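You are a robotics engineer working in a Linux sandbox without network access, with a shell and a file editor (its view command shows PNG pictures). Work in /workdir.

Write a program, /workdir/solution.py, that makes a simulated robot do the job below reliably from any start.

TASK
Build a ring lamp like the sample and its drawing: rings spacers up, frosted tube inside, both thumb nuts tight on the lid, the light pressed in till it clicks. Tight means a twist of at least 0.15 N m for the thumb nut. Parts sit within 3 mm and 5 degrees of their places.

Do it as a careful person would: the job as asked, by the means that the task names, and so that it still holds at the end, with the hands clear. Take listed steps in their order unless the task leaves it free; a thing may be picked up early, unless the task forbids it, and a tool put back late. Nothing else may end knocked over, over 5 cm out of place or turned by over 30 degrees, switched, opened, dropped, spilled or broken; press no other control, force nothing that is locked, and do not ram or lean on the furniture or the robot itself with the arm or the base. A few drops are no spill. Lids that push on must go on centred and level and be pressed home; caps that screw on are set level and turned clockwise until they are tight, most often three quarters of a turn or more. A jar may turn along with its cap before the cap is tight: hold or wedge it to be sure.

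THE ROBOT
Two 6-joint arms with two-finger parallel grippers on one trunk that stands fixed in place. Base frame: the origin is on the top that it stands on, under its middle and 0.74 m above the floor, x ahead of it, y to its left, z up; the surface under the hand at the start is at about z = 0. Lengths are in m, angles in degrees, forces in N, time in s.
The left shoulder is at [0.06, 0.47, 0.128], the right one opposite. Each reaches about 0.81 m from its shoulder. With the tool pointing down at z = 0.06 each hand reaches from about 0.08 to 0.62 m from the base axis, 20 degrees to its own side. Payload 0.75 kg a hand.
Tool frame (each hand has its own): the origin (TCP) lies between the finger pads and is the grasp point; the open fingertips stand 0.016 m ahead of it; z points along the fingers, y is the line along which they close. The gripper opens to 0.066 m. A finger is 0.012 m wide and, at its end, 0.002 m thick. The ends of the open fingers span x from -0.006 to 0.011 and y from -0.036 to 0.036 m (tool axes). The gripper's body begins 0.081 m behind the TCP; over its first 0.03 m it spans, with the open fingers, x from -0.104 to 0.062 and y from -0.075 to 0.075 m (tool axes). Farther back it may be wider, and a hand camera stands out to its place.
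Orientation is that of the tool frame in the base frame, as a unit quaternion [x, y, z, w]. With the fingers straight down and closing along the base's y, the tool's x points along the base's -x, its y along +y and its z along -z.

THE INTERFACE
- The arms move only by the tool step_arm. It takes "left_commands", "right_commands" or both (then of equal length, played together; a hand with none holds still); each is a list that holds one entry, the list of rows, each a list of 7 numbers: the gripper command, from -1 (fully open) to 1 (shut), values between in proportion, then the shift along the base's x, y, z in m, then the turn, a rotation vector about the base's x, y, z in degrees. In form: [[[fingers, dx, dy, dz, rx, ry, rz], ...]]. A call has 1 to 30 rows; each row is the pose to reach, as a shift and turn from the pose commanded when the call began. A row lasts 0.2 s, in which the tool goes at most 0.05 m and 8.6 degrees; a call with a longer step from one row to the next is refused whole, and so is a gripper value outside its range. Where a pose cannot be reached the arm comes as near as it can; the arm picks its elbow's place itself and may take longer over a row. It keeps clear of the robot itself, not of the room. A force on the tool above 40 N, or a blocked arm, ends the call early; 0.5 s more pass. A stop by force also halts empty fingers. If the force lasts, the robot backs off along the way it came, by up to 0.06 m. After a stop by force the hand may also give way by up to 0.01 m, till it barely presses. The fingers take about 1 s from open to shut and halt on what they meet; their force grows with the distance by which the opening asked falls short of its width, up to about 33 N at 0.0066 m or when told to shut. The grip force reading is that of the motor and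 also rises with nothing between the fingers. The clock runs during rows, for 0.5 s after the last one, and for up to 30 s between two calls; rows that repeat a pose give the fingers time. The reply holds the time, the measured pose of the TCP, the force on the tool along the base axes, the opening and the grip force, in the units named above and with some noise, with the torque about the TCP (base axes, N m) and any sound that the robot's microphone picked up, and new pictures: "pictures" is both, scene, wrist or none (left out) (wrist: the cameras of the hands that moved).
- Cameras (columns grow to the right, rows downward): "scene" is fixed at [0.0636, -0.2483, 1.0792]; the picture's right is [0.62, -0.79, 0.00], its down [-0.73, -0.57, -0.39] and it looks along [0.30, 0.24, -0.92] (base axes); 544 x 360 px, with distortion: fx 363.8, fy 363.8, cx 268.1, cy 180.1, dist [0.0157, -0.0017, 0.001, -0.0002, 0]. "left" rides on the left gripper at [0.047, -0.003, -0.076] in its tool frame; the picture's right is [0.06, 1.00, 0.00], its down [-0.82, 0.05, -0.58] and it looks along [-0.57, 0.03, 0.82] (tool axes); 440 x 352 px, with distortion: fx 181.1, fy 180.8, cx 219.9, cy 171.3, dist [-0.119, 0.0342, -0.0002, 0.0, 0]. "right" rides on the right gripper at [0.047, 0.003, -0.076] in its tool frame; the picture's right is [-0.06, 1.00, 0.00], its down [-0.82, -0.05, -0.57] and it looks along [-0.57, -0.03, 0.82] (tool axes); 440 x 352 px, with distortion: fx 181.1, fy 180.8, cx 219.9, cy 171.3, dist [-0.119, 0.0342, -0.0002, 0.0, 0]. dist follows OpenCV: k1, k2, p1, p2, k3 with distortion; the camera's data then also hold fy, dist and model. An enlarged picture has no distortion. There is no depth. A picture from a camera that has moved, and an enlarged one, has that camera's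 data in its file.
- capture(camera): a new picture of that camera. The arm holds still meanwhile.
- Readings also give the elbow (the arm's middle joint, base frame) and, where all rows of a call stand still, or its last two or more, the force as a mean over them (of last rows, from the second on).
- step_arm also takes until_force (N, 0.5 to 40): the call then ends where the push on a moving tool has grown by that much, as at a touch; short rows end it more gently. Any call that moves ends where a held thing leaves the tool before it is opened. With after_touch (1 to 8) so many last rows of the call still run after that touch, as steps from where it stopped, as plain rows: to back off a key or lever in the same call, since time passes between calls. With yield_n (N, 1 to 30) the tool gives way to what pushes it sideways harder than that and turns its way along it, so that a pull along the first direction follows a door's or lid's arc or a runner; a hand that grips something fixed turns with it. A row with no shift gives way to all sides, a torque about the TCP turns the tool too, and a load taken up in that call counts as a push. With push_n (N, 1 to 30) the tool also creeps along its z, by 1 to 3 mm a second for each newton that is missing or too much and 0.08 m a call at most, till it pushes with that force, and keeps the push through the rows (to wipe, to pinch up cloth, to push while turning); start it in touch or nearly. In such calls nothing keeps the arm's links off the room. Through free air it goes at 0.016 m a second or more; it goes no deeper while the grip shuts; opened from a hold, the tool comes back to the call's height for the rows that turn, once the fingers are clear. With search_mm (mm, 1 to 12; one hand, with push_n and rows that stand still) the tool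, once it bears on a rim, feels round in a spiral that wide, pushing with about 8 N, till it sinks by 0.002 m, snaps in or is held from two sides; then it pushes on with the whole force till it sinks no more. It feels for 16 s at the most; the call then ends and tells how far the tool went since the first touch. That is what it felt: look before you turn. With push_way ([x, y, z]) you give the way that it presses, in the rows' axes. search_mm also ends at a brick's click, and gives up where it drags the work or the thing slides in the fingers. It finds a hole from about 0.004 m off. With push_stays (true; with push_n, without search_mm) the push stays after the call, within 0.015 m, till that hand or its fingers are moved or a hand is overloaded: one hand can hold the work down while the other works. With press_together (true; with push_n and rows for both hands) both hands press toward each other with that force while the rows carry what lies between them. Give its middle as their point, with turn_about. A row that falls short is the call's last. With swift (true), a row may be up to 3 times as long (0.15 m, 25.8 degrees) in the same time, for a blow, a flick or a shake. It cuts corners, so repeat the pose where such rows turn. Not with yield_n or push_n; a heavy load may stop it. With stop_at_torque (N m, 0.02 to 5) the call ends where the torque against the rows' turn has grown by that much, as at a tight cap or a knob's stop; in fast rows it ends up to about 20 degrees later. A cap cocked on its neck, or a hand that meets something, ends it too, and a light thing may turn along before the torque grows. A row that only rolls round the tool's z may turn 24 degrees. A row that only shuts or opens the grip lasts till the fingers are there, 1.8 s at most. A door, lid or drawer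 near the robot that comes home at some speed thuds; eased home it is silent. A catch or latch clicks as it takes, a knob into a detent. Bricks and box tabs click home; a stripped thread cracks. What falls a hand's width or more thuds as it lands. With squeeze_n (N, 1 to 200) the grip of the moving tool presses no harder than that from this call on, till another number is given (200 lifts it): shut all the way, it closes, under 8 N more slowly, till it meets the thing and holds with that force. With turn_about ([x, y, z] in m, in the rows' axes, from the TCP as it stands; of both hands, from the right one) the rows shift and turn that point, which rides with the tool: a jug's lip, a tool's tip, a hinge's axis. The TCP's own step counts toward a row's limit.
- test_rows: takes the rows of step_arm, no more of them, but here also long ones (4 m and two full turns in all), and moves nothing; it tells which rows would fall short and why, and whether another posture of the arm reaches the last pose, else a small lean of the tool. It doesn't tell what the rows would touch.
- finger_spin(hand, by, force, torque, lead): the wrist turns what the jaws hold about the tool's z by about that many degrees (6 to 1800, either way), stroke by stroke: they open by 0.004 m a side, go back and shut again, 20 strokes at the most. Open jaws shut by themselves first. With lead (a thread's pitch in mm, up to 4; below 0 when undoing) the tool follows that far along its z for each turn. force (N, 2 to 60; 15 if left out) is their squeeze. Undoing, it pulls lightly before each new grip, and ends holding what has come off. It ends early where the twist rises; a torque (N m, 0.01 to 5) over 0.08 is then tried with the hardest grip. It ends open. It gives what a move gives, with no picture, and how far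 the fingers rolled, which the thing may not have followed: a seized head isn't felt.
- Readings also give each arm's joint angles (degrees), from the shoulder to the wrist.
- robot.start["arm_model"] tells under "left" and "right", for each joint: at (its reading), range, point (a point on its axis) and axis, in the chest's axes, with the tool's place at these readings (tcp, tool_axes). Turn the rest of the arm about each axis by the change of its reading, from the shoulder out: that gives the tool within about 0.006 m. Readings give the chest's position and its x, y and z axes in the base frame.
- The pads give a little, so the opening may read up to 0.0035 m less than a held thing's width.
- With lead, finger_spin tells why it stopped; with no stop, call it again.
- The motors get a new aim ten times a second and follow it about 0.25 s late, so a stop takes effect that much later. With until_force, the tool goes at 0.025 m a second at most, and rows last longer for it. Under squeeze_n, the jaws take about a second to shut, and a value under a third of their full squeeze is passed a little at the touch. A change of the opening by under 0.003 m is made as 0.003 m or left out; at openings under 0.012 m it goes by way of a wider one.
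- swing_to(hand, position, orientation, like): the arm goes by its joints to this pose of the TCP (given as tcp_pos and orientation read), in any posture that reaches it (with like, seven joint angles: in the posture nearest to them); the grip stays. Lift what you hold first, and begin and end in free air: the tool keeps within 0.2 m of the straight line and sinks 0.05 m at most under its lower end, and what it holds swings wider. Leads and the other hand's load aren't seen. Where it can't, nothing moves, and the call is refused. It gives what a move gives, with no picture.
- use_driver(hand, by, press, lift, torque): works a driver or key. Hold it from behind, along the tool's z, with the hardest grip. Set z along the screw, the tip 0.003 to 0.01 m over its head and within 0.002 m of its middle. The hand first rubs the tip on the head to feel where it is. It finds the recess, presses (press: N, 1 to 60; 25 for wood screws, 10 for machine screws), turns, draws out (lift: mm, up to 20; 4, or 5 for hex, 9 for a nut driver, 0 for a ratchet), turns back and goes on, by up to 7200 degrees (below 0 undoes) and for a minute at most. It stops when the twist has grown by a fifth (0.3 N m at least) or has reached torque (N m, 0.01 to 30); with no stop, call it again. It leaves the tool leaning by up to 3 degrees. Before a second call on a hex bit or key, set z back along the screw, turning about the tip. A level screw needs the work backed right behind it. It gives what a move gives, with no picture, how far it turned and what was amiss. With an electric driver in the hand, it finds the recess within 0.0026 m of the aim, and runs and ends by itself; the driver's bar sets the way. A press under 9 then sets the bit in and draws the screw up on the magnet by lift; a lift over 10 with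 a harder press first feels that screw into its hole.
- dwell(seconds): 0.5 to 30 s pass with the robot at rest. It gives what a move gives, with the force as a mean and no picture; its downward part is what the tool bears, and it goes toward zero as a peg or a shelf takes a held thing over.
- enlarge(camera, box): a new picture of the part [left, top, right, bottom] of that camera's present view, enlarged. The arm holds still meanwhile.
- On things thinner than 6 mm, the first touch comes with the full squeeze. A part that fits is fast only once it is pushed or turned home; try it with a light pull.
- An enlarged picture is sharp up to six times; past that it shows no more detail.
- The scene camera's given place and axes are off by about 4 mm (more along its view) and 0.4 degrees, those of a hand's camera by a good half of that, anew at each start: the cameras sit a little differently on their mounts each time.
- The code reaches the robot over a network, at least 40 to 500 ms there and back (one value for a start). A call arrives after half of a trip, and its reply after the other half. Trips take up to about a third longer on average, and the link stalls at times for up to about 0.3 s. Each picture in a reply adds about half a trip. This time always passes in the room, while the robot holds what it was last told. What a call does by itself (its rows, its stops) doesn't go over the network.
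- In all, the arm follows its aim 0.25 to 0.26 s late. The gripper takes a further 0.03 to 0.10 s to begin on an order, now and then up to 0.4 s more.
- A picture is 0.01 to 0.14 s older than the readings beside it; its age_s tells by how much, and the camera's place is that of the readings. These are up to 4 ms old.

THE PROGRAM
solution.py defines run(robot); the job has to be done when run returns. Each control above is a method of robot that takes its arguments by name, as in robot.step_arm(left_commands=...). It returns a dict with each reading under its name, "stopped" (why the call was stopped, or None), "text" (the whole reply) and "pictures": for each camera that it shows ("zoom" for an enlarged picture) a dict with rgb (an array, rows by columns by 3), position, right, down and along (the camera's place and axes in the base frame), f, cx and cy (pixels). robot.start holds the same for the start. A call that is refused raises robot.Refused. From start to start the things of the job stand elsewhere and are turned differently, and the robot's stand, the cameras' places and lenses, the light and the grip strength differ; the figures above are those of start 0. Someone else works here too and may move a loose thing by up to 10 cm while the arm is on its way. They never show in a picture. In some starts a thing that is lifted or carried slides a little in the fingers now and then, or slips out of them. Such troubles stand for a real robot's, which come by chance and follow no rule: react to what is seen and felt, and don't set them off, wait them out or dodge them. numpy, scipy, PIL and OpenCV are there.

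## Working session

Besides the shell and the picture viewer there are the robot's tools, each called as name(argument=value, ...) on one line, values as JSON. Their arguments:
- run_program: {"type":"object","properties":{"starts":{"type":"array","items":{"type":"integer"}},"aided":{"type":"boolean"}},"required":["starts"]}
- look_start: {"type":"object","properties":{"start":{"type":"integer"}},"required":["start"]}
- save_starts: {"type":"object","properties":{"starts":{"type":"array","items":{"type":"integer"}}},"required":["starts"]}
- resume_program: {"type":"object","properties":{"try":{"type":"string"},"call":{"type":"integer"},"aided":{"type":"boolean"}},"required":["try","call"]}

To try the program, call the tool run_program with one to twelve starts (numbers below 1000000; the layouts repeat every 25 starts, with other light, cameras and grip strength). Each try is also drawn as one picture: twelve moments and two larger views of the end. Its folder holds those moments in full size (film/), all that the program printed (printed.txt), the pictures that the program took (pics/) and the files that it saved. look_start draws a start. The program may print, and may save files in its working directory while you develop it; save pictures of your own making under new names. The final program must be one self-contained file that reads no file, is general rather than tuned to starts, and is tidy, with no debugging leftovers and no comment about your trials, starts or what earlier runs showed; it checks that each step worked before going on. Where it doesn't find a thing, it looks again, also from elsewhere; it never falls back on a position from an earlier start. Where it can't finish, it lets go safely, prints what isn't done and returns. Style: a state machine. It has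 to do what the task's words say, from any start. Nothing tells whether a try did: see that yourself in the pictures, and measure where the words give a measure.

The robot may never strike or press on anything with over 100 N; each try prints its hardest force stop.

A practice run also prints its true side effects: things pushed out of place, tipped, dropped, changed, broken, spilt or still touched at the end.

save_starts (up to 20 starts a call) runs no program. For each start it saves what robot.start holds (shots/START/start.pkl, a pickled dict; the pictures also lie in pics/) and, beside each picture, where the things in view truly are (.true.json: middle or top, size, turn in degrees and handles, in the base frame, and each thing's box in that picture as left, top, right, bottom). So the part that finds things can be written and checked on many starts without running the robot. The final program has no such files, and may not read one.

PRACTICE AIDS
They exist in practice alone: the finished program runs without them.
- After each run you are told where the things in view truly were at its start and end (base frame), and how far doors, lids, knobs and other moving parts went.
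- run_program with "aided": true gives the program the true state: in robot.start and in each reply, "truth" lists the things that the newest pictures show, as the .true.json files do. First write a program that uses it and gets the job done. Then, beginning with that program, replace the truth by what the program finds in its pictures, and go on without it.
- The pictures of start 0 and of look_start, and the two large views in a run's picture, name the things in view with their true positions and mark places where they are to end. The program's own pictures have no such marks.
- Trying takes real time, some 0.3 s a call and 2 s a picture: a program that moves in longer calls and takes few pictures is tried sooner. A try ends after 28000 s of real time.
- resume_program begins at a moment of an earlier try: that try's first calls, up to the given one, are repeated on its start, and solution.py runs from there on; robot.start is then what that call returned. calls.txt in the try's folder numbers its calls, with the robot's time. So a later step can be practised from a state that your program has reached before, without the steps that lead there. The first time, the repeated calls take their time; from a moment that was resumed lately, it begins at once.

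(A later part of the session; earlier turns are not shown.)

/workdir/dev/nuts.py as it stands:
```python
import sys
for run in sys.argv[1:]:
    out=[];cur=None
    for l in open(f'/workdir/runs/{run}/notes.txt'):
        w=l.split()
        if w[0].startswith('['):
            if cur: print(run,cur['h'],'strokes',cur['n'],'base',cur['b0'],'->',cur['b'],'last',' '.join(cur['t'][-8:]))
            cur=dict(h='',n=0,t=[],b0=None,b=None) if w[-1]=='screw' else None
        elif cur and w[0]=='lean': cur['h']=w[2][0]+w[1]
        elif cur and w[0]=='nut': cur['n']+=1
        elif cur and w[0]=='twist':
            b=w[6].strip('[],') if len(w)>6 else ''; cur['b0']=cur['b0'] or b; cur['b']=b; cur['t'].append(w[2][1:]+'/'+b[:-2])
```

```bash
cd /workdir; cat src/p4_plan.py
```

```text
# ------------------------------------------------------------ parts and places

@dataclass(eq=False)
class Part:
    """A thing of some kind, and the pose of its top."""
    kind: str
    pose: Pose


def fit_loose(views, kind, pose, radius):
    """The pose of a part that stands on the bench within this distance of a place."""
    if kind == "base":
        pose = seek(views, {"glow": circle(BASE_RADIUS, 72)}, pose, FLAT, radius).pose
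        return fit_pose(views, base_outline, pose @ level(0, 0, 0, rod_yaw(views, pose)), FLAT_TURNING)
    spread = np.array([0.02, 0.02, 0.002, 0.01, 0.01, 1e-6]) if len(views) == 1 else FLAT
    if kind not in PLATE_RADIUS:
        return seek(views, OUTLINES[kind], pose, spread, radius)
    pose = seek(views, plate_outline(kind), pose, spread, radius).pose
    return fit_pose(views, OUTLINES[kind], pose @ level(0, 0, 0, hole_yaw(views, pose)), np.r_[spread[:5], 0.1])


def recognise(views, kinds):
    """The parts of these kinds that the pictures show on the bench, best first."""
    found = []
    for score, kind, pose in detect(views, kinds, least=0.42):
        if score < 0.68 and kind not in ("tube", "light"):
            continue
        if any(apart(part.pose.p, pose.p) < 0.8 * (RADIUS[kind] + RADIUS[part.kind]) for part in found):
            continue
        near = sorted((view for view in views if view.shows(pose.p)), key=lambda view: view.coarseness(pose.p))[:5]
        fit = fit_loose(near, kind, pose, 0.018 if kind == "light" else 0.004) if near else Fit(pose, 0.0, 0)
        if fit.share > 0.35: note("seen", kind, round(score, 2), pp(fit.pose), round(fit.share, 2), fit.count)  # dev
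        if fit.share > (0.6 if kind == "light" else 0.55) and fit.count > 30:
            found.append(Part(kind, fit.pose))
    return found


def fit_held(view, kind, pose):
    """The pose of a part in the fingers. The tube's lean is told by its far end, seen through it."""
    turning = 0.1 if kind in PLATE_RADIUS else 1e-6
    top = seek([view], OUTLINES[kind], pose, [0.01, 0.01, 0.005, turning, turning, turning], 0.008)
    if kind != "tube":
        return top
    foot = fit_pose([view], {"dark": TUBE_END}, top.pose @ level(0, 0, -TUBE_LENGTH), FLAT, 0.012)
    axes = turn(cross(top.pose.R[:, 2], unit(top.pose.p - foot.pose.p))) @ top.pose.R
    note("foot", round(foot.share, 2))  # dev
    return Fit(Pose(top.pose.p, axes), top.share, top.count) if foot.share > 0.55 else top


# The lamp's parts in their order, in the axes of the base's top. The rods lie on its x axis.
LID_TOP = len(RING_ORDER) * RING_PITCH + PLATE_THICKNESS
STEPS = [*(Part(kind, level(0, 0, i * RING_PITCH + PLATE_THICKNESS)) for i, kind in enumerate(RING_ORDER)),
         Part("tube", level(0, 0, TUBE_LENGTH)),
         Part("lid", level(0, 0, LID_TOP)),
         *(Part("nut", level(side * ROD_OFFSET, 0, LID_TOP + NUT_HEIGHT)) for side in (1, -1)),
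         Part("light", level(0, 0, LID_TOP + LIGHT_HEAD))]


def face_outline(plate):
    """The face of a plate in the lamp. The lowest ring's near rim does not show against the base."""
    face = plate_outline(plate.kind)["glow"]
    return lambda camera: {"glow": face[:, (((camera - face[0]) * face[1]).sum(1) > 0.015) | (plate is not STEPS[0])]}


def lamp_outline(steps):
    """The lamp with these parts on it: its uppermost plate, and its rods or the nuts on them."""
    plate = ([Part("base", Pose())] + [step for step in steps if step.kind in PLATE_RADIUS])[-1]
    nuts = [moved(NUT_FACE, step.pose.p) for step in steps if step.kind == "nut"]
    height, rods = plate.pose.p[2], (1, -1)[len(nuts):]
    tips = [np.array([rod * ROD_OFFSET, 0, ROD_LENGTH - 0.0007]) for rod in rods]

    def outline(camera):
        ends = joined(*nuts, *[moved(drum_border(camera - tip, ROD_RADIUS, min(0.022, tip[2] - height), 12, False), tip)
                               for tip in tips])
        if plate.kind == "base":
            return {**base_outline(camera), "colour": ends}
        inner, outer = bore_of(plate.kind), PLATE_RADIUS[plate.kind]
        face = circle(outer, 72) if len(steps) == len(STEPS) else face_outline(plate)(camera - height * UP)["glow"]
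        return {"glow": joined(moved(face, height * UP), rod_sides(camera, height, inner, outer, rods)), "colour": ends}

    return outline


def fit_lamp(views, steps, pose):
    """The pose of the lamp, which may have been shoved and turned a little."""
    outline = lamp_outline(steps)
    pose = seek(views, outline, pose, FLAT_TURNING, 0.028).pose
    fits = {angle: fit_pose(views, outline, pose @ level(0, 0, 0, angle * DEG), FLAT_TURNING)
            for angle in range(-39, 40, 3)}
    return fits[max(fits, key=lambda angle: fits[angle].count - abs(angle) / 3)]


def mouth_of(step):
    """The pose in which a part just touches what it goes onto or into."""
    floor = {"tube": LID_TOP - RING_PITCH, "light": LID_TOP}.get(step.kind, ROD_LENGTH)
    return level(*step.pose.p[:2], floor + HEIGHT[step.kind])


def fit_placed(views, step, lamp):
    """The pose of a part that was left on the lamp, anywhere between its seat and its mouth."""
    outline = face_outline(step) if step.kind in PLATE_RADIUS else OUTLINES[step.kind]
    outline = {"blue": TUBE_END} if step.kind == "tube" else outline
    spread = FREE if step.kind in PLATE_RADIUS else UPRIGHT
    best = Fit(lamp, 0.0, 0)
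    for height in np.arange(0, mouth_of(step).p[2] - step.pose.p[2] + 0.004, 0.004):
        fit = fit_pose(views, outline, (lamp @ step.pose).shifted(height * UP), spread)
        best = max(best, fit, key=lambda f: f.count)
        if best.share > 0.65:
            break
    return best


def drum_points(radius, height, step=0.004):
    """Points on the top and the side of a cylinder whose top lies at the origin."""
    rings = [(r, 0) for r in np.arange(step / 2, radius, step)] + [(radius, z) for z in np.arange(0, height, step)]
    return np.concatenate([circle(r, int(2 * np.pi * r / step) + 3, -z * UP)[0] for r, z in rings])


def points_of(part):
    points = drum_points(RADIUS[part.kind], HEIGHT[part.kind])
    if part.kind == "base":
        rod = drum_points(ROD_RADIUS, ROD_LENGTH)
        points = np.concatenate([points] + [rod + (side * ROD_OFFSET, 0, ROD_LENGTH) for side in (-1, 1)])
    return part.pose.place(points)


def fixture_points():
    """The front of the drawing, its stand and the sample, and the robot's own posts."""
    y, z = np.mgrid[-0.25:0.42:0.008, 0:0.4:0.008].reshape(2, -1)
    card = y > -0.03
    front = np.c_[np.where(card, 0.543 + 0.45 * np.maximum(z - 0.09, 0), 0.555), y, z]
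    feet = (np.abs(y - 0.04) < 0.02) | (np.abs(y - 0.35) < 0.02)
    posts = [drum_points(radius, height, 0.008) + (x, y, height) for x, y, radius, height in (
        (0, 0, 0.06, 0.4), (0.06, 0.47, 0.06, 0.17), (0.06, -0.47, 0.06, 0.17),
        (0.06, 0.47, 0.1, 0.02), (0.06, -0.47, 0.1, 0.02))]
    return np.concatenate([front[np.where(card, feet | (z > 0.075), z < 0.24)], *posts])


FIXTURES = fixture_points()


# ------------------------------------------------------------------- planning

HOVER = 0.04


def block(x, y, z):
    return loft((z[0], x, y), (z[1], x, y))


HAND_BODY = [block((-0.023, 0.023), (-0.078, 0.078), (-0.073, -0.1)),
             block((0.02, 0.065), (-0.012, 0.012), (-0.072, -0.095)),
             block((-0.116, 0), (-0.028, 0.028), (-0.096, -0.142)),
             block((-0.042, 0.042), (-0.042, 0.042), (-0.1, -0.23))]


class Shape:
    """Convex bodies that move with the tool."""

    def __init__(self, bodies):
        self.faces = [np.unique(ConvexHull(body).equations.round(6), axis=0) for body in bodies]
        corners = np.concatenate(bodies)
        self.low, self.high = corners.min(0) - 0.02, corners.max(0) + 0.02

    @classmethod
    def of_hand(cls, opening):
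        return cls(HAND_BODY + [(part + (0, opening / 2, 0)) * (1, side, 1)
                                for part in FINGER_PARTS for side in (-1, 1)])

    @classmethod
    def of_part(cls, kind, held):
        rim = circle(RADIUS[kind], 16)[0]
        return cls([held.place(np.concatenate([rim, rim - HEIGHT[kind] * UP]))])

    def clearance(self, way, points):
        """How near the bodies come to the points on a way of straight lines (0.02 m at most)."""
        least = 0.02
        for start, end in zip(way, way[1:] or way):
            for place in np.linspace(start.p, end.p, int(np.linalg.norm(end.p - start.p) / 0.015) + 2):
                local = (points - place) @ start.R
                local = local[((local > self.low) & (local < self.high)).all(1)]
                for faces in self.faces if len(local) else []:
                    least = min(least, (local @ faces[:, :3].T + faces[:, 3]).max(1).min())
                if least < 0:
                    return least
        return least


@dataclass
class Grasp:
    """The tool's pose in a part's axes, the width that it grips, and how little it is liked."""
    tool: Pose
    width: float
    cost: float

    @property
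    def opening(self):
        return min(self.width + 0.018, FULL_OPENING)


def leaning(lean):
    """The tool's axes, closing along x and leaning about it, and how far its tips then reach below the TCP."""
    return turn((lean, 0, 0)) @ turn(np.pi / 2 * UP) @ DOWN, FINGERTIP * np.cos(lean) + 0.006 * abs(np.sin(lean))


def grasps_for(kind):
    """Plates are taken by their wall, best astride a rod hole; the other parts from outside."""
    grasps = []
    if kind in PLATE_RADIUS:
        inner, outer = bore_of(kind), PLATE_RADIUS[kind]
        for angle, flip, lean in itertools.product(range(-75, 91, 15), (0, np.pi), range(-40, 41, 10)):
            axes, tips = leaning(lean * DEG)
            tool = Pose((0, -(FINGERTIP - 0.004) * axes[1, 2], tips - PLATE_THICKNESS + 0.001), axes)
            tool = level(0, 0, 0, angle * DEG) @ level((inner + outer) / 2, 0, 0, flip) @ tool
            grasps.append(Grasp(tool, outer - inner, abs(angle) / 60 + (lean / 20) ** 2))
    else:
        depth, liked = {"tube": (0.018, -30), "nut": (0.0135, 0), "light": (0.017, 0)}[kind]
        for lean in range(-45, 46, 5):
            axes, tips = leaning(lean * DEG)
            tool = Pose((0, -(axes @ (PAD_MIDDLE, 0, FINGERTIP - 0.008))[1], tips - depth), axes)
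            grasps.append(Grasp(tool, 2 * RADIUS[kind], ((lean - liked) / 15) ** 2))
    return sorted(grasps, key=lambda grasp: grasp.cost)


GRASPS = {step.kind: grasps_for(step.kind) for step in STEPS}


def turns_of(kind, pose):
    """The poses of a part that look alike."""
    return [pose @ level(0, 0, 0, angle * DEG) for angle in range(0, 360, 180 if kind in PLATE_RADIUS else 15)]


def raised(pose, height):
    return Pose((*pose.p[:2], max(height, pose.p[2])), pose.R)


def strain(arm, poses):
    """How awkward the arm stands in these poses; infinite where it can't."""
    worst = 0.0
    for pose in poses:
        q = arm.chain.joints_for(pose)
        if q is None:
            return np.inf
        worst = max(worst, (max(50 * DEG - q[2], 0) / (25 * DEG)) ** 2 + 0.3 * (q[5] / np.pi) ** 2 + (q[3] / 2) ** 2)
    return worst


def crowding(gap):
    return np.inf if gap < 0.002 else 2 * (max(0.012 - gap, 0) / 0.01) ** 2


@dataclass
class Route:
    """Where a part lies or goes, the tool's way from there up to a safe height, and its cost."""
    pose: Pose
    way: list
    cost: float


NO_ROUTE = Route(Pose(), [], np.inf)


def route_from_bench(arm, kind, poses, grasp, obstacles):
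    """The best way to take a part off the bench with this grasp, or to set it down there."""
    hand, load = Shape.of_hand(grasp.opening), Shape.of_part(kind, grasp.tool.inverse())
    obstacles = obstacles[np.linalg.norm(obstacles - poses[0].p, axis=1) < 0.4]
    best = NO_ROUTE
    for pose in poses:
        tool = pose @ grasp.tool
        above = tool.shifted(HOVER * UP)
        if tool.place(np.concatenate(HAND_BODY))[:, 2].min() < 0.012 or strain(arm, [above]) >= best.cost:
            continue
        near = crowding(hand.clearance([tool, above], obstacles))
        for pull in (0, 0.025, 0.05, 0.075, 0.1) if near < best.cost else ():
            back = above.shifted(pull * unit((arm.chain.shoulder - tool.p) * (1, 0.5, 0)))
            way = [back, raised(back, SAFE_HEIGHT + max(tool.p[2] - 0.02, 0))]
            cost = near + 4 * pull + strain(arm, [tool, *way])
            if (cost < best.cost and load.clearance(way, obstacles) > 0.006
                    and hand.clearance([above, *way], obstacles) > 0.006):
                best = Route(pose, way, cost)
    return best


def route_to_lamp(arm, step, lamp, grasp, obstacles):
    """The best way to bring a part over its place in the lamp, by way of a pose from which that place shows."""
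    hand, best = Shape.of_hand(grasp.width + 0.012), NO_ROUTE
    depth = min(mouth_of(step).p[2] - step.pose.p[2] - 0.008, 0.08 if step.kind == "tube" else 0.02)
    for mouth in turns_of(step.kind, lamp @ mouth_of(step)):
        tool = mouth @ grasp.tool
        way = [tool.shifted((ROD_LENGTH + 0.025 + HEIGHT[step.kind] - mouth_of(step).p[2]) * UP)]
        if step.kind == "tube":
            way.append(way[0].shifted(0.11 * unit((arm.chain.shoulder - tool.p) * (1, 1, 0))))
        elif step.kind not in PLATE_RADIUS:
            way.append(way[0].shifted(-1.5 * RADIUS[step.kind] * unit(tool.R[:, 0] * (1, 1, 0))))
        cost = strain(arm, way)
        if cost < best.cost:
            cost += crowding(hand.clearance([tool.shifted(-depth * UP), tool], obstacles))
        if cost < best.cost:
            best = Route(mouth, way, cost)
    return best


@dataclass(eq=False)
class Plan:
    arm: Arm
    part: Part
    grasp: Grasp
    source: Route
    target: Route
    doubt: float

    @property
    def cost(self):
        return self.grasp.cost + self.source.cost + self.target.cost + self.doubt

    @property
    def to_lamp(self):
        return self.target.pose.p[2] > BASE_TOP + ROD_LENGTH


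def upright_over(arm, point, contact, elbow=30 * DEG):
    """The most upright pose, with the elbow bent this much, that brings a point of the tool to a point of the room."""
    bearing = np.arctan2(*(point - arm.chain.shoulder)[1::-1])
    for lean in range(30):
        axes = turn(bearing * UP) @ turn((0, -lean * DEG, 0)) @ DOWN
        q = arm.chain.joints_for(Pose(point - axes @ contact, axes))
        if q is not None and q[2] > elbow:
            break
    return Pose(point - axes @ contact, axes)


def viewpoint(arm, point, azimuth, tip, distance):
    """The tool's pose that shows a point clear of the fingers, seen from this bearing and this far off the vertical."""
    axes = turn(azimuth * UP) @ turn((0, tip - 22 * DEG, 0)) @ turn(np.pi * UP) @ DOWN
    camera = point + distance * (np.sin(tip) * heading(azimuth) + np.cos(tip) * UP)
    return Pose(camera - axes @ arm.chain.mount.p, axes)
```

```bash
cd /workdir; sed -n 1,290p src/p5_job.py
```

```text
# -------------------------------------------------------------------- the job

# Where the hands look from: x, y to the arm's own side, z, and yaw, roll and pitch in degrees.
STATIONS = [(0.26, 0.33, 0.22, 60, -25, -25), (0.26, 0.15, 0.22, 60, 25, -25), (0.26, 0.02, 0.25, 60, -15, 15),
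            (0.32, 0.05, 0.23, 0, 0, 0), (0.20, 0.19, 0.22, 15, -25, 25), (0.28, 0.25, 0.20, -60, 25, -25),
            (0.36, 0.11, 0.25, -120, 25, -25), (0.25, 0.04, 0.25, -150, -25, -25), (0.28, 0.24, 0.20, -165, 25, -25),
            (0.38, 0.33, 0.19, -135, -15, 25), (0.30, 0.45, 0.22, -30, 10, 20), (0.38, 0.42, 0.22, 0, 0, 0),
            (0.24, 0.52, 0.30, 70, 0, 0), (0.38, 0.50, 0.30, 165, 0, 0), (0.39, 0.14, 0.24, 170, 0, -20)]
PARKING = (0.27, 0.40, 0.25)
PATIENCE = 45  # so many states may pass before the next part has to sit in its place
LEAST_SHARE = 0.5
ELBOW_ROOM = 0.19
NUT_GRIP, NUT_OPENING = np.array([0.001, 0, 0.0085]), 0.038
NUT_STROKE = 140 * DEG   # how far the wrist rolls to either side
NUT_STIFFNESS = 0.26     # N m for each radian past the seat
TIGHT_TWIST = 0.2        # N m; the 0.15 that is asked for, with a margin
ACROSS = np.array([1, 1, 0, 1, 1, 1])  # all of a twist but its height


def search_offset(count):
    """A small shift and turn, wider the more tries have failed."""
    size = np.sqrt(max(count - 1, 0) / 8)
    return size * np.r_[0.0012 * heading(2.4 * count), 0, 0, DEG * np.sin(1.7 * count)]


class Job:
    """The state machine. Each state is a method that returns the next one."""

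    def __init__(self, robot):
        self.robot = robot
        self.arms = [Arm(robot, hand) for hand in HANDS]
        self.loose = []            # the parts on the bench
        self.lamp = None           # the pose of the base's top
        self.lamp_seen_by = None   # the arm that measured it last
        self.done = 0              # how many parts sit in their places
        self.plan = None           # how the present part is moved
        self.held = None           # its pose in the tool's axes while it is held
        self.at_lamp = False       # whether it has been taken to the lamp
        self.fastened = False      # whether it has been tightened or pressed home
        self.hanging = None        # where it was seen above its seat
        self.bias = np.zeros(6)    # what is added to the aim in its strokes
        self.failed = []           # the plans for it that came to nothing
        self.tours = 0
        self.patience = PATIENCE

    def run(self):
        state = self.survey
        state = getattr(self, "first", state)  # dev
        while state and self.patience > 0:
            self.patience -= 1
            state = self.attempt(state)
        if state:
            self.attempt(self.recover)
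        if self.done < len(STEPS):
            print("Not done: these parts are not in place:", ", ".join(step.kind for step in STEPS[self.done:]))

    def attempt(self, state):
        enter(self, state)  # dev
        try:
            return state()
        except (Setback, self.robot.Refused) as setback:
            print(f"Setback: {setback}")
            note("SETBACK", setback)  # dev
            self.failed += [self.plan] if self.plan and self.plan not in self.failed else []
            return self.recover

    # What is known of the bench.

    @property
    def step(self):
        return STEPS[self.done]

    @property
    def seat(self):
        return self.lamp @ self.step.pose

    @property
    def built(self):
        return [Part("base", self.lamp)] + [Part(s.kind, self.lamp @ s.pose) for s in STEPS[:self.done]]

    @property
    def lamp_points(self):
        return np.concatenate([points_of(part) for part in self.built])

    def obstacles(self, but):
        return np.concatenate([FIXTURES] + [points_of(part) for part in self.built + self.loose if part is not but])

    # Looking.

    def tour(self):
        """Look over the bench with one hand after the other, each time from other places."""
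        shift, sightings = min(self.tours, 1) * 0.02 * heading(2.4 * self.tours), []
        self.tours += 1
        for arm in self.arms:
            for station in STATIONS:
                pose = arm.station(*station)
                view = arm.look_from(pose.shifted(shift) if strain(arm, [pose.shifted(shift)]) < np.inf else pose)
                sightings.append(Sighting(arm.chain, view.q, view, {}))
            self.park(arm)
        return sightings

    def take_stock(self, views):
        """Note the loose parts that the pictures show, and the base while it is bare."""
        for view in views if self.done else ():
            view.hide(self.lamp_points)
        found = recognise(views, {step.kind for step in STEPS[self.done:]} | (set() if self.done else {"base"}))
        self.loose = [part for part in found if part.kind != "base"]
        if not self.done:
            base = next((part.pose for part in found if part.kind == "base"), None)
            if not base:
                raise Setback("the base is not to be seen")
            self.lamp = base if base.R[1, 0] > 0 else base @ level(0, 0, 0, np.pi)

    def look_at_lamp(self, steps):
        """Two pictures of the lamp's top from different sides."""
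        arm = self.plan.arm
        top = self.lamp.place(max((step.pose.p[2] for step in steps if step.kind != "tube"), default=0) * UP)
        bearing = np.arctan2(*(arm.chain.shoulder - top)[1::-1])
        arm.ask_opening(FULL_OPENING)
        views = []
        for side in (-1, 1):
            poses = [viewpoint(arm, top, bearing + side * arm.side * swing * DEG, tip * DEG, distance)
                     for swing in (40, 25, 10) for tip in (30, 40, 50) for distance in (0.17, 0.2, 0.23, 0.27, 0.3)]
            poses = (pose for pose in poses if pose.p[2] > SAFE_HEIGHT + 0.005 and strain(arm, [pose]) < np.inf)
            views.append(arm.look_from(next(poses, arm.station(*STATIONS[2]))))
        return views

    def locate_lamp(self, views, steps):
        """Measure where the lamp stands with these parts on it. Tells whether it was seen so."""
        fit = fit_lamp(views, steps, self.lamp)
        note("lamp", self.lamp.twist_to(fit.pose) * U, round(fit.share, 2), fit.count, tr(self, "x"), round(fit.pose.yaw / DEG - 180, 1))  # dev
        for i, v in enumerate(views): overlay(f"lamp{self.done}_{i}", v, [(lamp_outline(steps), fit.pose)])  # dev
        if fit.share > LEAST_SHARE:
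            self.lamp, self.lamp_seen_by = fit.pose, self.plan.arm
        return fit.share > LEAST_SHARE

    def measure(self, view):
        """See how the part lies in the fingers, and leave it out of the picture."""
        kind = self.plan.part.kind
        fit = fit_held(view, kind, view.tool @ self.held)
        note("in hand", (view.tool @ self.held).twist_to(fit.pose) * U, round(fit.share, 2), fit.count)  # dev
        overlay(f"held{self.done}", view, [(OUTLINES[kind], fit.pose)] + [(TUBE_END, fit.pose @ level(0, 0, -TUBE_LENGTH))] * (kind == "tube"))  # dev
        if fit.share < 0.4:
            raise Setback(f"the {kind} is not seen in the fingers")
        self.held = view.tool.inverse() @ fit.pose
        view.hide(fit.pose.place(drum_points(RADIUS[kind] + 0.002, HEIGHT[kind])))
        return view

    # Planning.

    def best_plan(self, parts, destination):
        """The cheapest way to take one of these parts to where destination(arm, part, grasp) leads, or None."""
        plans = []
        for part, arm in itertools.product(parts, self.arms):
            obstacles = self.obstacles(but=part)
            for grasp in GRASPS[part.kind]:
                if any(plan.cost < grasp.cost for plan in plans):
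                    break
                source = route_from_bench(arm, part.kind, turns_of(part.kind, part.pose), grasp, obstacles)
                target = destination(arm, part, grasp) if source.way else source
                doubt = sum(0.3 + (plan.grasp is grasp) for plan in self.failed if plan.arm is arm)
                plans += [Plan(arm, part, grasp, source, target, doubt)] if target.way else []
        return min(plans, key=lambda plan: plan.cost, default=None)

    def to_lamp(self, arm, part, grasp):
        return route_to_lamp(arm, self.step, self.lamp, grasp, self.lamp_points)

    def to_free_spot(self, arm, part, grasp):
        """The route to the roomiest place in easy reach of this arm, clear of the lamp and of far parts' ways out."""
        obstacles = self.obstacles(but=part)
        lanes = [points_of(other) - (0.1, 0, 0) for other in self.loose if other.pose.p[0] > 0.48]
        spots = np.array([spot for spot in itertools.product(np.arange(0.16, 0.45, 0.02), np.arange(-0.4, 0.41, 0.02))
                          if 0.25 < apart(spot, arm.chain.shoulder) < 0.45
                          and apart(spot, self.lamp.p) > ELBOW_ROOM + 0.02])
        room = cKDTree(np.concatenate([obstacles, *lanes])[:, :2]).query(spots)[0] - RADIUS[part.kind]
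        poses = turns_of(part.kind, level(*spots[np.argmax(room)], HEIGHT[part.kind]))
        return route_from_bench(arm, part.kind, poses, grasp, obstacles) if room.max() > 0.025 else NO_ROUTE

    # Handling.

    def park(self, arm):
        arm.ask_opening(FULL_OPENING)
        if apart(arm.tool.p, arm.station(*PARKING).p) > 0.02:
            arm.travel(arm.station(*PARKING), speed=0.2)
            arm.swing(arm.joints(arm.station(*PARKING)))

    def make_way(self):
        for arm in self.arms:
            if arm is not self.plan.arm:
                self.park(arm)

    def set_down(self, route):
        """Stand the held part on the bench and draw the hand away."""
        arm, target = self.plan.arm, route.pose @ self.held.inverse()
        arm.travel(*route.way[::-1], target.shifted(HOVER * UP), target.shifted(0.015 * UP))
        arm.settle(target.shifted(0.015 * UP), 0.003, 2)
        arm.slide((target.p[2] - 0.002 - arm.tool.p[2]) * UP)
        arm.set_fingers(self.plan.grasp.opening)
        self.held, self.at_lamp = None, False
        arm.slide(HOVER * UP)
        arm.move(*route.way)

    def mouth(self):
        """Where the present part meets the lamp, turned as planned."""
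        return min(turns_of(self.step.kind, self.lamp @ mouth_of(self.step)),
                   key=lambda pose: np.linalg.norm(pose.twist_to(self.plan.target.pose)))

    def stroke(self, mouth, end, lift=0.0, **options):
        """Lower the held part to this height over its mouth, after lifting it if asked. Returns how it then lies."""
        arm = self.plan.arm
        target = mouth @ self.held.inverse()
        start = arm.chain.actual(arm.goal).p[2] - target.p[2] + lift
        aims = [arm.aim.shifted(lift * UP)] * 2 if lift else []
        for height in np.linspace(start, end, int(abs(start - end) / 0.003) + 2)[0 if lift else 1:]:
            arm.goal = arm.chain.solve(target.shifted(height * UP), arm.goal, bounded=False)[0]
            aims.append(arm.aim_for(arm.goal).nudged(self.bias))
        arm.play(aims + aims[-1:], **options)
        miss = mouth.twist_to(arm.tool @ self.held)
        note("stroke", round(end * 1e3, 1), round(lift * 1e3), miss * U, self.bias * U, arm.force)  # dev
        return miss

    def take_aim(self, mouth):
        """Learn in free air by how much the arm misses when it comes down."""
        self.bias = np.zeros(6)
        for gain, lift in ((0.9, 0), (0.6, 0.014)):
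            self.bias -= gain * (self.stroke(mouth, 0.009, lift) - (0, 0, 0.009, 0, 0, 0))

    def enter(self, mouth, depth):
        """Feel the held part into its mouth by light strokes, till it sinks by half this depth."""
        arm = self.plan.arm
        self.take_aim(mouth)
        for tried in range(9 if self.step.kind == "tube" else 18):
            if tried % 3 == 2:
                arm.slide(0.02 * UP, rest=2, pictures="wrist")
                self.measure(arm.view())
            aim = mouth.nudged(search_offset(tried))
            miss = self.stroke(aim, -depth, 0.02 * (tried > 0 and tried % 3 != 2))
            if miss[2] > -depth / 2 and abs(miss[2]) > 0.001 and np.hypot(*miss[:2]) < 0.0015:
                self.bias[2] = max(self.bias[2] - max(miss[2], 0.003), -0.01)
                miss = self.stroke(aim, -depth)
            if miss[2] < -depth / 2:
                return miss
            self.bias -= 0.6 * miss * ACROSS
        raise Setback(f"the {self.step.kind} does not go in")

    def floor(self, mouth, held):
        """How far below its mouth the hand can follow a part that it holds so."""
        hand, lamp = Shape.of_hand(self.plan.grasp.width + 0.012), self.lamp_points
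        floor = self.step.pose.p[2] - mouth_of(self.step).p[2]
        while floor < 0 and hand.clearance([mouth.shifted(floor * UP) @ held.inverse()], lamp) < 0.003:
            floor += 0.001
        return floor

    def take_hold(self, target, pose):
        """Come down from just above the target and shut the fingers on the part that lies in this pose."""
        arm, kind, grasp = self.plan.arm, self.plan.part.kind, self.plan.grasp
        arm.settle(target.shifted(0.02 * UP), 0.002, 3)
        arm.slide((target.p[2] + 0.003 - arm.tool.p[2]) * UP)
        arm.settle(target, 0.0015, 3)
        arm.set_fingers(0, squeeze_n=25 if kind == "tube" else 200)
        note("opening", arm.opening, round(grasp.width, 4), target.twist_to(arm.tool) * U)  # dev
        if abs(arm.opening - grasp.width) > 0.005:
            arm.set_fingers(grasp.opening)
            arm.rise(target.p[2] + HOVER)
            return False
        self.held = arm.tool.inverse() @ pose
        self.held.p[1] = grasp.tool.inverse().p[1]
        return True

    def let_go(self):
        arm = self.plan.arm
        arm.set_fingers(self.plan.grasp.width + 0.012)
        self.held = None
        arm.rise(SAFE_HEIGHT)

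    def grip_nut(self, nut):
        """Centre the fingers on a nut by the last picture and shut them. Its pose is brought up to date."""
        arm = self.plan.arm
        fit = seek([arm.view()], OUTLINES["nut"], nut.pose, [0.01, 0.01, 0.0015, 1e-6, 1e-6, 1e-6], 0.012)
        note("nut", self.seat.twist_to(fit.pose)[:3] * 1e3, round(fit.share, 2), tr(self))  # dev
        overlay(f"nut{self.done}", arm.view(), [(OUTLINES["nut"], fit.pose)])  # dev
        if fit.share < LEAST_SHARE:
            raise Setback("the nut is not seen on its rod")
        nut.pose, point = fit.pose, np.r_[fit.pose.p[:2], self.seat.p[2] - 0.002]
        axes = turn(cross(arm.tool.R[:, 2], upright_over(arm, point, NUT_GRIP).R[:, 2])) @ arm.tool.R
        arm.settle(Pose(point - axes @ NUT_GRIP, axes), 0.001, 4)
        arm.ease(0, squeeze_n=200)
        return abs(arm.opening - 2 * NUT_RADIUS) < 0.004

    def turn_nut(self, twists, friction):
```

```bash
cd /workdir; sed -n 290,550p src/p5_job.py; cat dev/wrap.py dev/x2.py; cat dev/sum.sh
```

```text
    def turn_nut(self, twists, friction):
        """Make one stroke, in turns that get shorter as the twists grow. Tells whether the nut is tight.

        The hand bears lightly on the nut, so that its thread takes and the lamp keeps still. Where the lamp
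        turns along or the fingers slip all the same, a lesser twist that is felt again and again will do.
        """
        arm, angle = self.plan.arm, -NUT_STROKE
        arm.move(arm.tool.shifted(-0.008 * UP))
        while angle < NUT_STROKE - 3 * DEG:
            angle += np.clip((TIGHT_TWIST - max(twists, default=0)) / NUT_STIFFNESS, 5 * DEG, 40 * DEG)
            twists.append(arm.roll(min(angle, NUT_STROKE)) - friction)
            note("   twist", round(angle / DEG), round(twists[-1], 2), round(friction, 3), arm.opening, round(arm.tool.place(NUT_GRIP)[2] * 1e3 - self.seat.p[2] * 1e3, 1), [t[1] for t in tr(self)])  # dev
            if np.sum(np.greater(twists, TIGHT_TWIST)) >= 3 or np.sum(np.greater(twists, 0.85 * TIGHT_TWIST)) >= 7:
                return True
        return False

    # The states.

    def survey(self):
        """Learn the arms' errors and find the parts."""
        for arm in self.arms:
            arm.chain.errors = np.zeros(len(Chain.SPREAD))
            arm.swing(arm.joints(arm.station(*PARKING)))
        sightings = self.tour()
        share = calibrate([arm.chain for arm in self.arms], sightings)
        note("calibration", share, *[arm.chain.errors[:6] / DEG for arm in self.arms])  # dev
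        if share < 0.7:
            raise Setback("the arms' errors could not be learnt")
        self.take_stock([s.view for s in sightings])
        return self.choose

    def search(self):
        """Find the loose parts anew."""
        self.take_stock([s.view for s in self.tour()])
        return self.choose

    def choose(self):
        """Choose the next part, the arm and the grasp.

        A light that the growing lamp would wall in, a part that lies badly or one that is in the way
        is first moved to a free spot.
        """
        if self.done == len(STEPS):
            return self.finish
        parts = [part for part in self.loose if part.kind == self.step.kind]
        if not parts:
            self.patience -= PATIENCE // 4
            raise Setback(f"no {self.step.kind} is to be seen")
        walled_in = [part for part in self.loose if part.kind == "light" and self.done < 4
                     and apart(part.pose.p, self.lamp.p) < ELBOW_ROOM]
        neighbours = [other for other in self.loose if apart(other.pose.p, parts[0].pose.p) < 0.2]
        plan = (self.best_plan(walled_in, self.to_free_spot) or self.best_plan(parts, self.to_lamp)
                or self.best_plan(parts, self.to_free_spot) or self.best_plan(neighbours, self.to_free_spot))
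        if not plan:
            raise Setback(f"the {self.step.kind} lies where no hand can take it")
        self.plan, self.fastened = plan, False
        note("plan", plan.arm.hand, plan.part.kind, pp(plan.grasp.tool), plan.target.pose.p, np.array([plan.grasp.cost, plan.source.cost, plan.target.cost]))  # dev
        self.make_way()
        return self.inspect if plan.to_lamp and self.lamp_seen_by is not plan.arm else self.pick

    def inspect(self):
        """Measure where the lamp stands, with the arm that is to bring the next part."""
        steps = STEPS[:self.done]
        if not self.locate_lamp(self.look_at_lamp(steps), steps):
            raise Setback("the lamp is not where it was")
        return self.pick

    def pick(self):
        """Look at the part twice on the way down, take it and lift it."""
        arm, part, grasp, source = self.plan.arm, self.plan.part, self.plan.grasp, self.plan.source
        arm.ask_opening(grasp.opening)
        pose = source.pose
        arm.travel(*source.way[::-1], (pose @ grasp.tool).shifted(HOVER * UP), rest=3, pictures="wrist")
        for closer in (True, False):
            fit = fit_loose([arm.view()], part.kind, pose, 0.008)
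            note("before", pose.twist_to(fit.pose) * U, round(fit.share, 2), fit.count)  # dev
            overlay(f"look{self.done}", arm.view(), [(OUTLINES[part.kind], fit.pose)])  # dev
            if fit.share < LEAST_SHARE:
                arm.move(*source.way)
                raise Setback(f"the {part.kind} is not where it was")
            if np.linalg.norm(pose.twist_to(fit.pose)[3:]) > 6 * DEG:
                arm.move(*source.way)
                part.pose = level(*fit.pose.p[:2], part.pose.p[2], fit.pose.yaw)
                return self.choose
            pose = fit.pose
            if closer:
                arm.move((pose @ grasp.tool).shifted(0.02 * UP), rest=3, pictures="wrist")
        if not self.take_hold(pose @ grasp.tool, pose):
            arm.move(*source.way)
            raise Setback(f"the fingers did not close on the {part.kind}")
        self.loose.remove(part)
        arm.slide(0.02 * UP)
        arm.move(*source.way)
        return self.bring if self.plan.to_lamp else self.shift

    def shift(self):
        """Set the part down on its free spot."""
        arm, route = self.plan.arm, self.plan.target
        self.measure(arm.look_from(route.way[-1]))
        self.set_down(route)
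        self.loose.append(Part(self.plan.part.kind, route.pose))
        return self.choose

    def bring(self):
        """Carry the part over its place and measure it in the hand, with the lamp where that shows beside it."""
        arm, kind, way = self.plan.arm, self.step.kind, self.plan.target.way
        self.at_lamp, arm.snapped = True, False
        view = self.measure(arm.look_from(way[-1]))
        if kind in PLATE_RADIUS:
            return self.thread
        fit = fit_pose([view], lamp_outline(STEPS[:self.done]), self.lamp, FLAT)
        note("lamp", self.lamp.twist_to(fit.pose) * U, round(fit.share, 2), fit.count)  # dev
        overlay(f"beside{self.done}", view, [(lamp_outline(STEPS[:self.done]), fit.pose)])  # dev
        if fit.share > LEAST_SHARE and fit.count > 30:
            self.lamp = fit.pose
        arm.move(way[0])
        return self.sink if kind == "tube" else self.set_on

    def thread(self):
        """Thread a ring or the lid onto the rods, and lower it as far as the hand can follow."""
        arm, mouth = self.plan.arm, self.mouth()
        self.enter(mouth, 0.007)
        self.stroke(mouth, self.floor(mouth, self.held), pictures="wrist")
        self.measure(arm.view())
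        miss = mouth.twist_to(arm.tool @ self.held)
        if np.hypot(*miss[:2]) > 0.004 or np.hypot(*miss[3:5]) > 5 * DEG:
            raise Setback(f"the {self.step.kind} is not on both rods")
        self.let_go()
        return self.check

    def sink(self):
        """Lower the tube through the rings. Where its foot lands on one, lift it and try a little aside."""
        aim = mouth = self.mouth()
        floor, stalls = self.floor(mouth, self.held), 0
        miss, height = self.enter(mouth, 0.008), -0.008
        while miss[2] > floor + 0.001 and stalls < 24:
            self.bias -= 0.6 * miss * ACROSS
            before, height = miss[2], height - 0.006
            miss = self.stroke(aim, height)
            if before - miss[2] < 0.0015:
                stalls, height = stalls + 1, height + 0.009
                aim = mouth.shifted(0.0008 * heading(2.4 * stalls))
                miss = self.stroke(aim, height, 0.02)
        if miss[2] > -0.05:
            raise Setback("the tube catches on a ring")
        self.let_go()
        return self.check

    def reseat(self):
        """Take hold of a plate or the tube that hangs above its seat, and lower it anew."""
        arm, grasp, mouth = self.plan.arm, self.plan.grasp, self.mouth()
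        pose = Pose(self.hanging, mouth.R)
        target = raised(pose, mouth.p[2] + self.floor(mouth, grasp.tool.inverse())) @ grasp.tool
        arm.ask_opening(grasp.width + 0.012)
        arm.travel(raised(target.shifted(HOVER * UP), SAFE_HEIGHT), target.shifted(0.02 * UP))
        if self.take_hold(target, pose):
            aim = mouth.shifted(0.001 * heading(2.4 * self.patience))
            self.stroke(aim, self.floor(mouth, self.held), 0.02 * (self.step.kind == "tube"))
        self.let_go()
        return self.check

    def set_on(self):
        """Set a nut on the tip of its rod, or the light into the lid."""
        self.enter(self.mouth(), 0.005)
        self.let_go()
        return self.screw if self.step.kind == "nut" else self.press

    def screw(self):
        """Run the nut down its rod stroke by stroke, till it sits on the lid and the wrist feels it tight."""
        arm = self.plan.arm = min(self.arms, key=lambda arm: (round(apart(arm.chain.shoulder, self.seat.p), 2),
                                                              arm is not self.plan.arm))
        nut, frictions, twists = Part("nut", self.seat.shifted(0.004 * UP)), [], []

        def above(height):
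            return upright_over(arm, np.r_[nut.pose.p[:2], self.seat.p[2] + height], NUT_GRIP)

        note("lean", round(above(0).tilt / DEG), arm.hand)  # dev
        self.make_way()
        arm.ask_opening(NUT_OPENING)
        arm.travel(above(0.045), above(0.02))
        arm.settle(above(0.02), 0.002, 3)
        arm.slide((self.seat.p[2] + 0.001 - arm.tool.place(NUT_GRIP)[2]) * UP)
        arm.ease(NUT_OPENING)
        self.fastened = False
        while not self.fastened and len(frictions) < 14:
            frictions.append(arm.roll(-NUT_STROKE, pictures="wrist"))
            gripped = self.grip_nut(nut)
            low = nut.pose.p[2] < self.seat.p[2] + 0.0016
            self.fastened = gripped and self.turn_nut(twists if low else [], np.median(frictions)) and low
            arm.ease(NUT_OPENING)
            nut.pose = level(*arm.tool.place(NUT_GRIP)[:2], nut.pose.p[2])
        arm.move(above(0.02), above(0.045))
        arm.swing(arm.goal)
        return self.check

    def press(self):
        """Press the light home with two fingertips beside its spot."""
        arm, tips = self.plan.arm, np.array([PAD_MIDDLE, 0, FINGERTIP])
        pose = upright_over(arm, self.seat.p + 0.02 * UP, tips, 45 * DEG)
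        arm.ask_opening(0.02)
        arm.move(pose.shifted(0.02 * UP))
        arm.settle(pose, 0.001)
        for force in (12, 20, 29):
            arm.play([arm.aim] * 15, push_n=force, push_way=[0, 0, -1])
            note("pressed", force, (arm.tool.place(tips) - self.seat.p) * 1e3, arm.force, arm.snapped)  # dev
            if arm.snapped:
                break
        self.fastened = arm.snapped or self.patience < PATIENCE / 2
        arm.goal, arm.aim = arm.q, arm.aim_for(arm.q)
        arm.rise(SAFE_HEIGHT + 0.02)
        arm.swing(arm.goal)
        return self.check

    def check(self):
        """See whether the part sits in its place, and fasten it again where it does not."""
        kind, steps = self.step.kind, STEPS[:self.done + 1]
        views = self.look_at_lamp(steps)
        self.locate_lamp(views, steps) or self.locate_lamp(views, steps[:-1])
        fit = fit_placed(views, self.step, self.lamp)
        miss = self.seat.twist_to(fit.pose)
        note("placed", miss * U, round(fit.share, 2), fit.count)  # dev
        overlay(f"placed{self.done}", views[0], [(OUTLINES[kind], fit.pose)])  # dev
        there = fit.share > LEAST_SHARE and np.hypot(*miss[:2]) < 0.006
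        seated = (there and np.hypot(*miss[:2]) < 0.003 and fit.pose.tilt < 4 * DEG
                  and -0.005 < miss[2] < (0.005 if kind == "tube" else 0.0025))
        if there and kind in ("nut", "light") and not (seated and self.fastened):
            return self.screw if kind == "nut" else self.press
        if there and not seated and miss[2] > 0:
            self.hanging = fit.pose.p
            return self.reseat
        self.at_lamp = False
        if not seated:
            raise Setback(f"the {kind} is not in its place")
        self.done, self.patience, self.failed = self.done + 1, PATIENCE, []
        return self.choose

    def recover(self):
        """Draw the hands back, and return what they hold to the bench."""
        self.lamp_seen_by = None
        for arm in self.arms:
            if self.held and arm is self.plan.arm and arm.opening > 0.008:
                arm.rise(self.plan.target.way[-1].p[2])
                arm.swing(arm.goal)
                with suppress(Setback):
                    self.measure(arm.look_from(self.plan.source.way[-1]))
                self.set_down(self.plan.source)
            else:
                arm.set_fingers(arm.opening + 0.012, 4)
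                arm.rise(SAFE_HEIGHT)
                arm.swing(arm.goal)
            self.park(arm)
        self.held = None
        return self.check if self.at_lamp else self.search if self.lamp else self.survey

    def finish(self):
        for arm in self.arms:
            self.park(arm)
# ------------------------------------------------------------------ dev wrapper
import pickle, os, time as _time
np.set_printoptions(linewidth=200, suppress=True, precision=2)
class Logged:
    def __init__(s, robot, start=None):
        s._r=robot; s.start=start or robot.start; s.Refused=robot.Refused; s.log=[('start',{},s.start)]; s.n=0; s.last=robot.start
    def __getattr__(s,name):
        if name.startswith('_'): raise AttributeError(name)
        f=getattr(s._r,name)
        def g(**kw):
            s.n+=1; r=f(**kw); s.log.append((name,kw,r))
            if 'time' in r: s.last=r
            return r
        return g
    def save(s): pickle.dump(s.log,open('log.pkl','wb'))
def Rx(d): return turn([d*DEG,0,0])
def Ry(d): return turn([0,d*DEG,0])
def Rz(d): return turn([0,0,d*DEG])
def _mod():
    import sys,types; m=types.ModuleType('<run_path>'); m.__dict__.update(globals()); sys.modules['<run_path>']=m
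U=np.repeat([1e3,1/DEG],3)
def note(*a): print('   ',*a,file=open('notes.txt','a'))
def pp(p): return f'{p.p*1e3} {turn_vector(p.R)/DEG}'
def overlay(name,view,items,k=2):
    im=cv2.resize(np.clip(view.rgb,0,255).astype(np.uint8)[...,::-1],None,fx=k,fy=k,interpolation=cv2.INTER_CUBIC).copy()
    im[cv2.resize(view.clear,None,fx=k,fy=k)<0.5,0]=110
    for o,p in items:
        o=o(p.inverse().place(view.pose.p)) if callable(o) else o
        o=joined(*o.values()) if isinstance(o,dict) else o
        for u in view.project(p.place(o[0])): cv2.circle(im,tuple(np.clip((u+0.5)*k*16-8,-1e6,1e6).astype(int).tolist()),12,(0,0,255),-1,cv2.LINE_AA,4)
    cv2.imwrite(f'o{CUR[0].n:04d}_{name}.jpg',im,[cv2.IMWRITE_JPEG_QUALITY,85])
CUR=[None]
def enter(job,state):
    r=job.robot; print(f'[{r.n}] t={r.last["time"]:.0f} step {job.done} {state.__name__}',file=open('notes.txt','a'))
    if state.__name__ in('choose','bring','finish','screw','press','check','recover'):
        _mod(); rep=[a.reply for a in job.arms]
        job.robot=None; job.__dict__.pop('first',0)
        for a in job.arms: a.robot=None; a.reply=None
        pickle.dump((job,state.__name__,r.n),open(f'ck_{r.n:04d}.pkl','wb'))
        job.robot=r
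        for a,x in zip(job.arms,rep): a.robot=r; a.reply=x
def tr(job,name='thumb nut'):
    r=job.robot.last
    return [(t['centre'],t['yaw'],t['tilt']) for t in r.get('truth',[]) if t['name'] in (name,'lamp base') and t['centre'][2]>0.05]
RESUME=None
def run(robot):
    import traceback
    r=Logged(robot); CUR[0]=r
    try:
        if RESUME:
            _mod(); job,name,r.n=pickle.load(open(f'/workdir/runs/{RESUME[0]}/ck_{RESUME[1]:04d}.pkl','rb')); job.robot=r
            for a in job.arms: a.robot=r; a.__dict__.setdefault('snapped',False); a.read(robot.start)
            for k,v in dict(lamp_seen_by=None,at_lamp=False,fastened=False,tours=1,failed=[]).items(): job.__dict__.setdefault(k,v)
            job.patience=PATIENCE; job.first=getattr(job,RESUME[2] if len(RESUME)>2 else name); job.run()
        else: Job(r).run()
    except Exception: print(traceback.format_exc()[-1500:])
    finally: r.save(); print('cpu',round(_time.process_time()))
#!/bin/bash
cd /workdir; for d in runs/$1_start*; do echo "== $d $(grep '^\[' $d/notes.txt | tail -1)"; awk '/^\[/{k=$4" "$5} /stroke/{c[k]++} END{for(x in c) if(c[x]>(x~/sink/?26:7)) printf "%s:%d  ",x,c[x]}' $d/notes.txt; grep -E "SETBACK|reseat" $d/notes.txt | tr '\n' ';'; echo; python dev/nuts.py ${d#runs/} | cut -d' ' -f2-; done
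```

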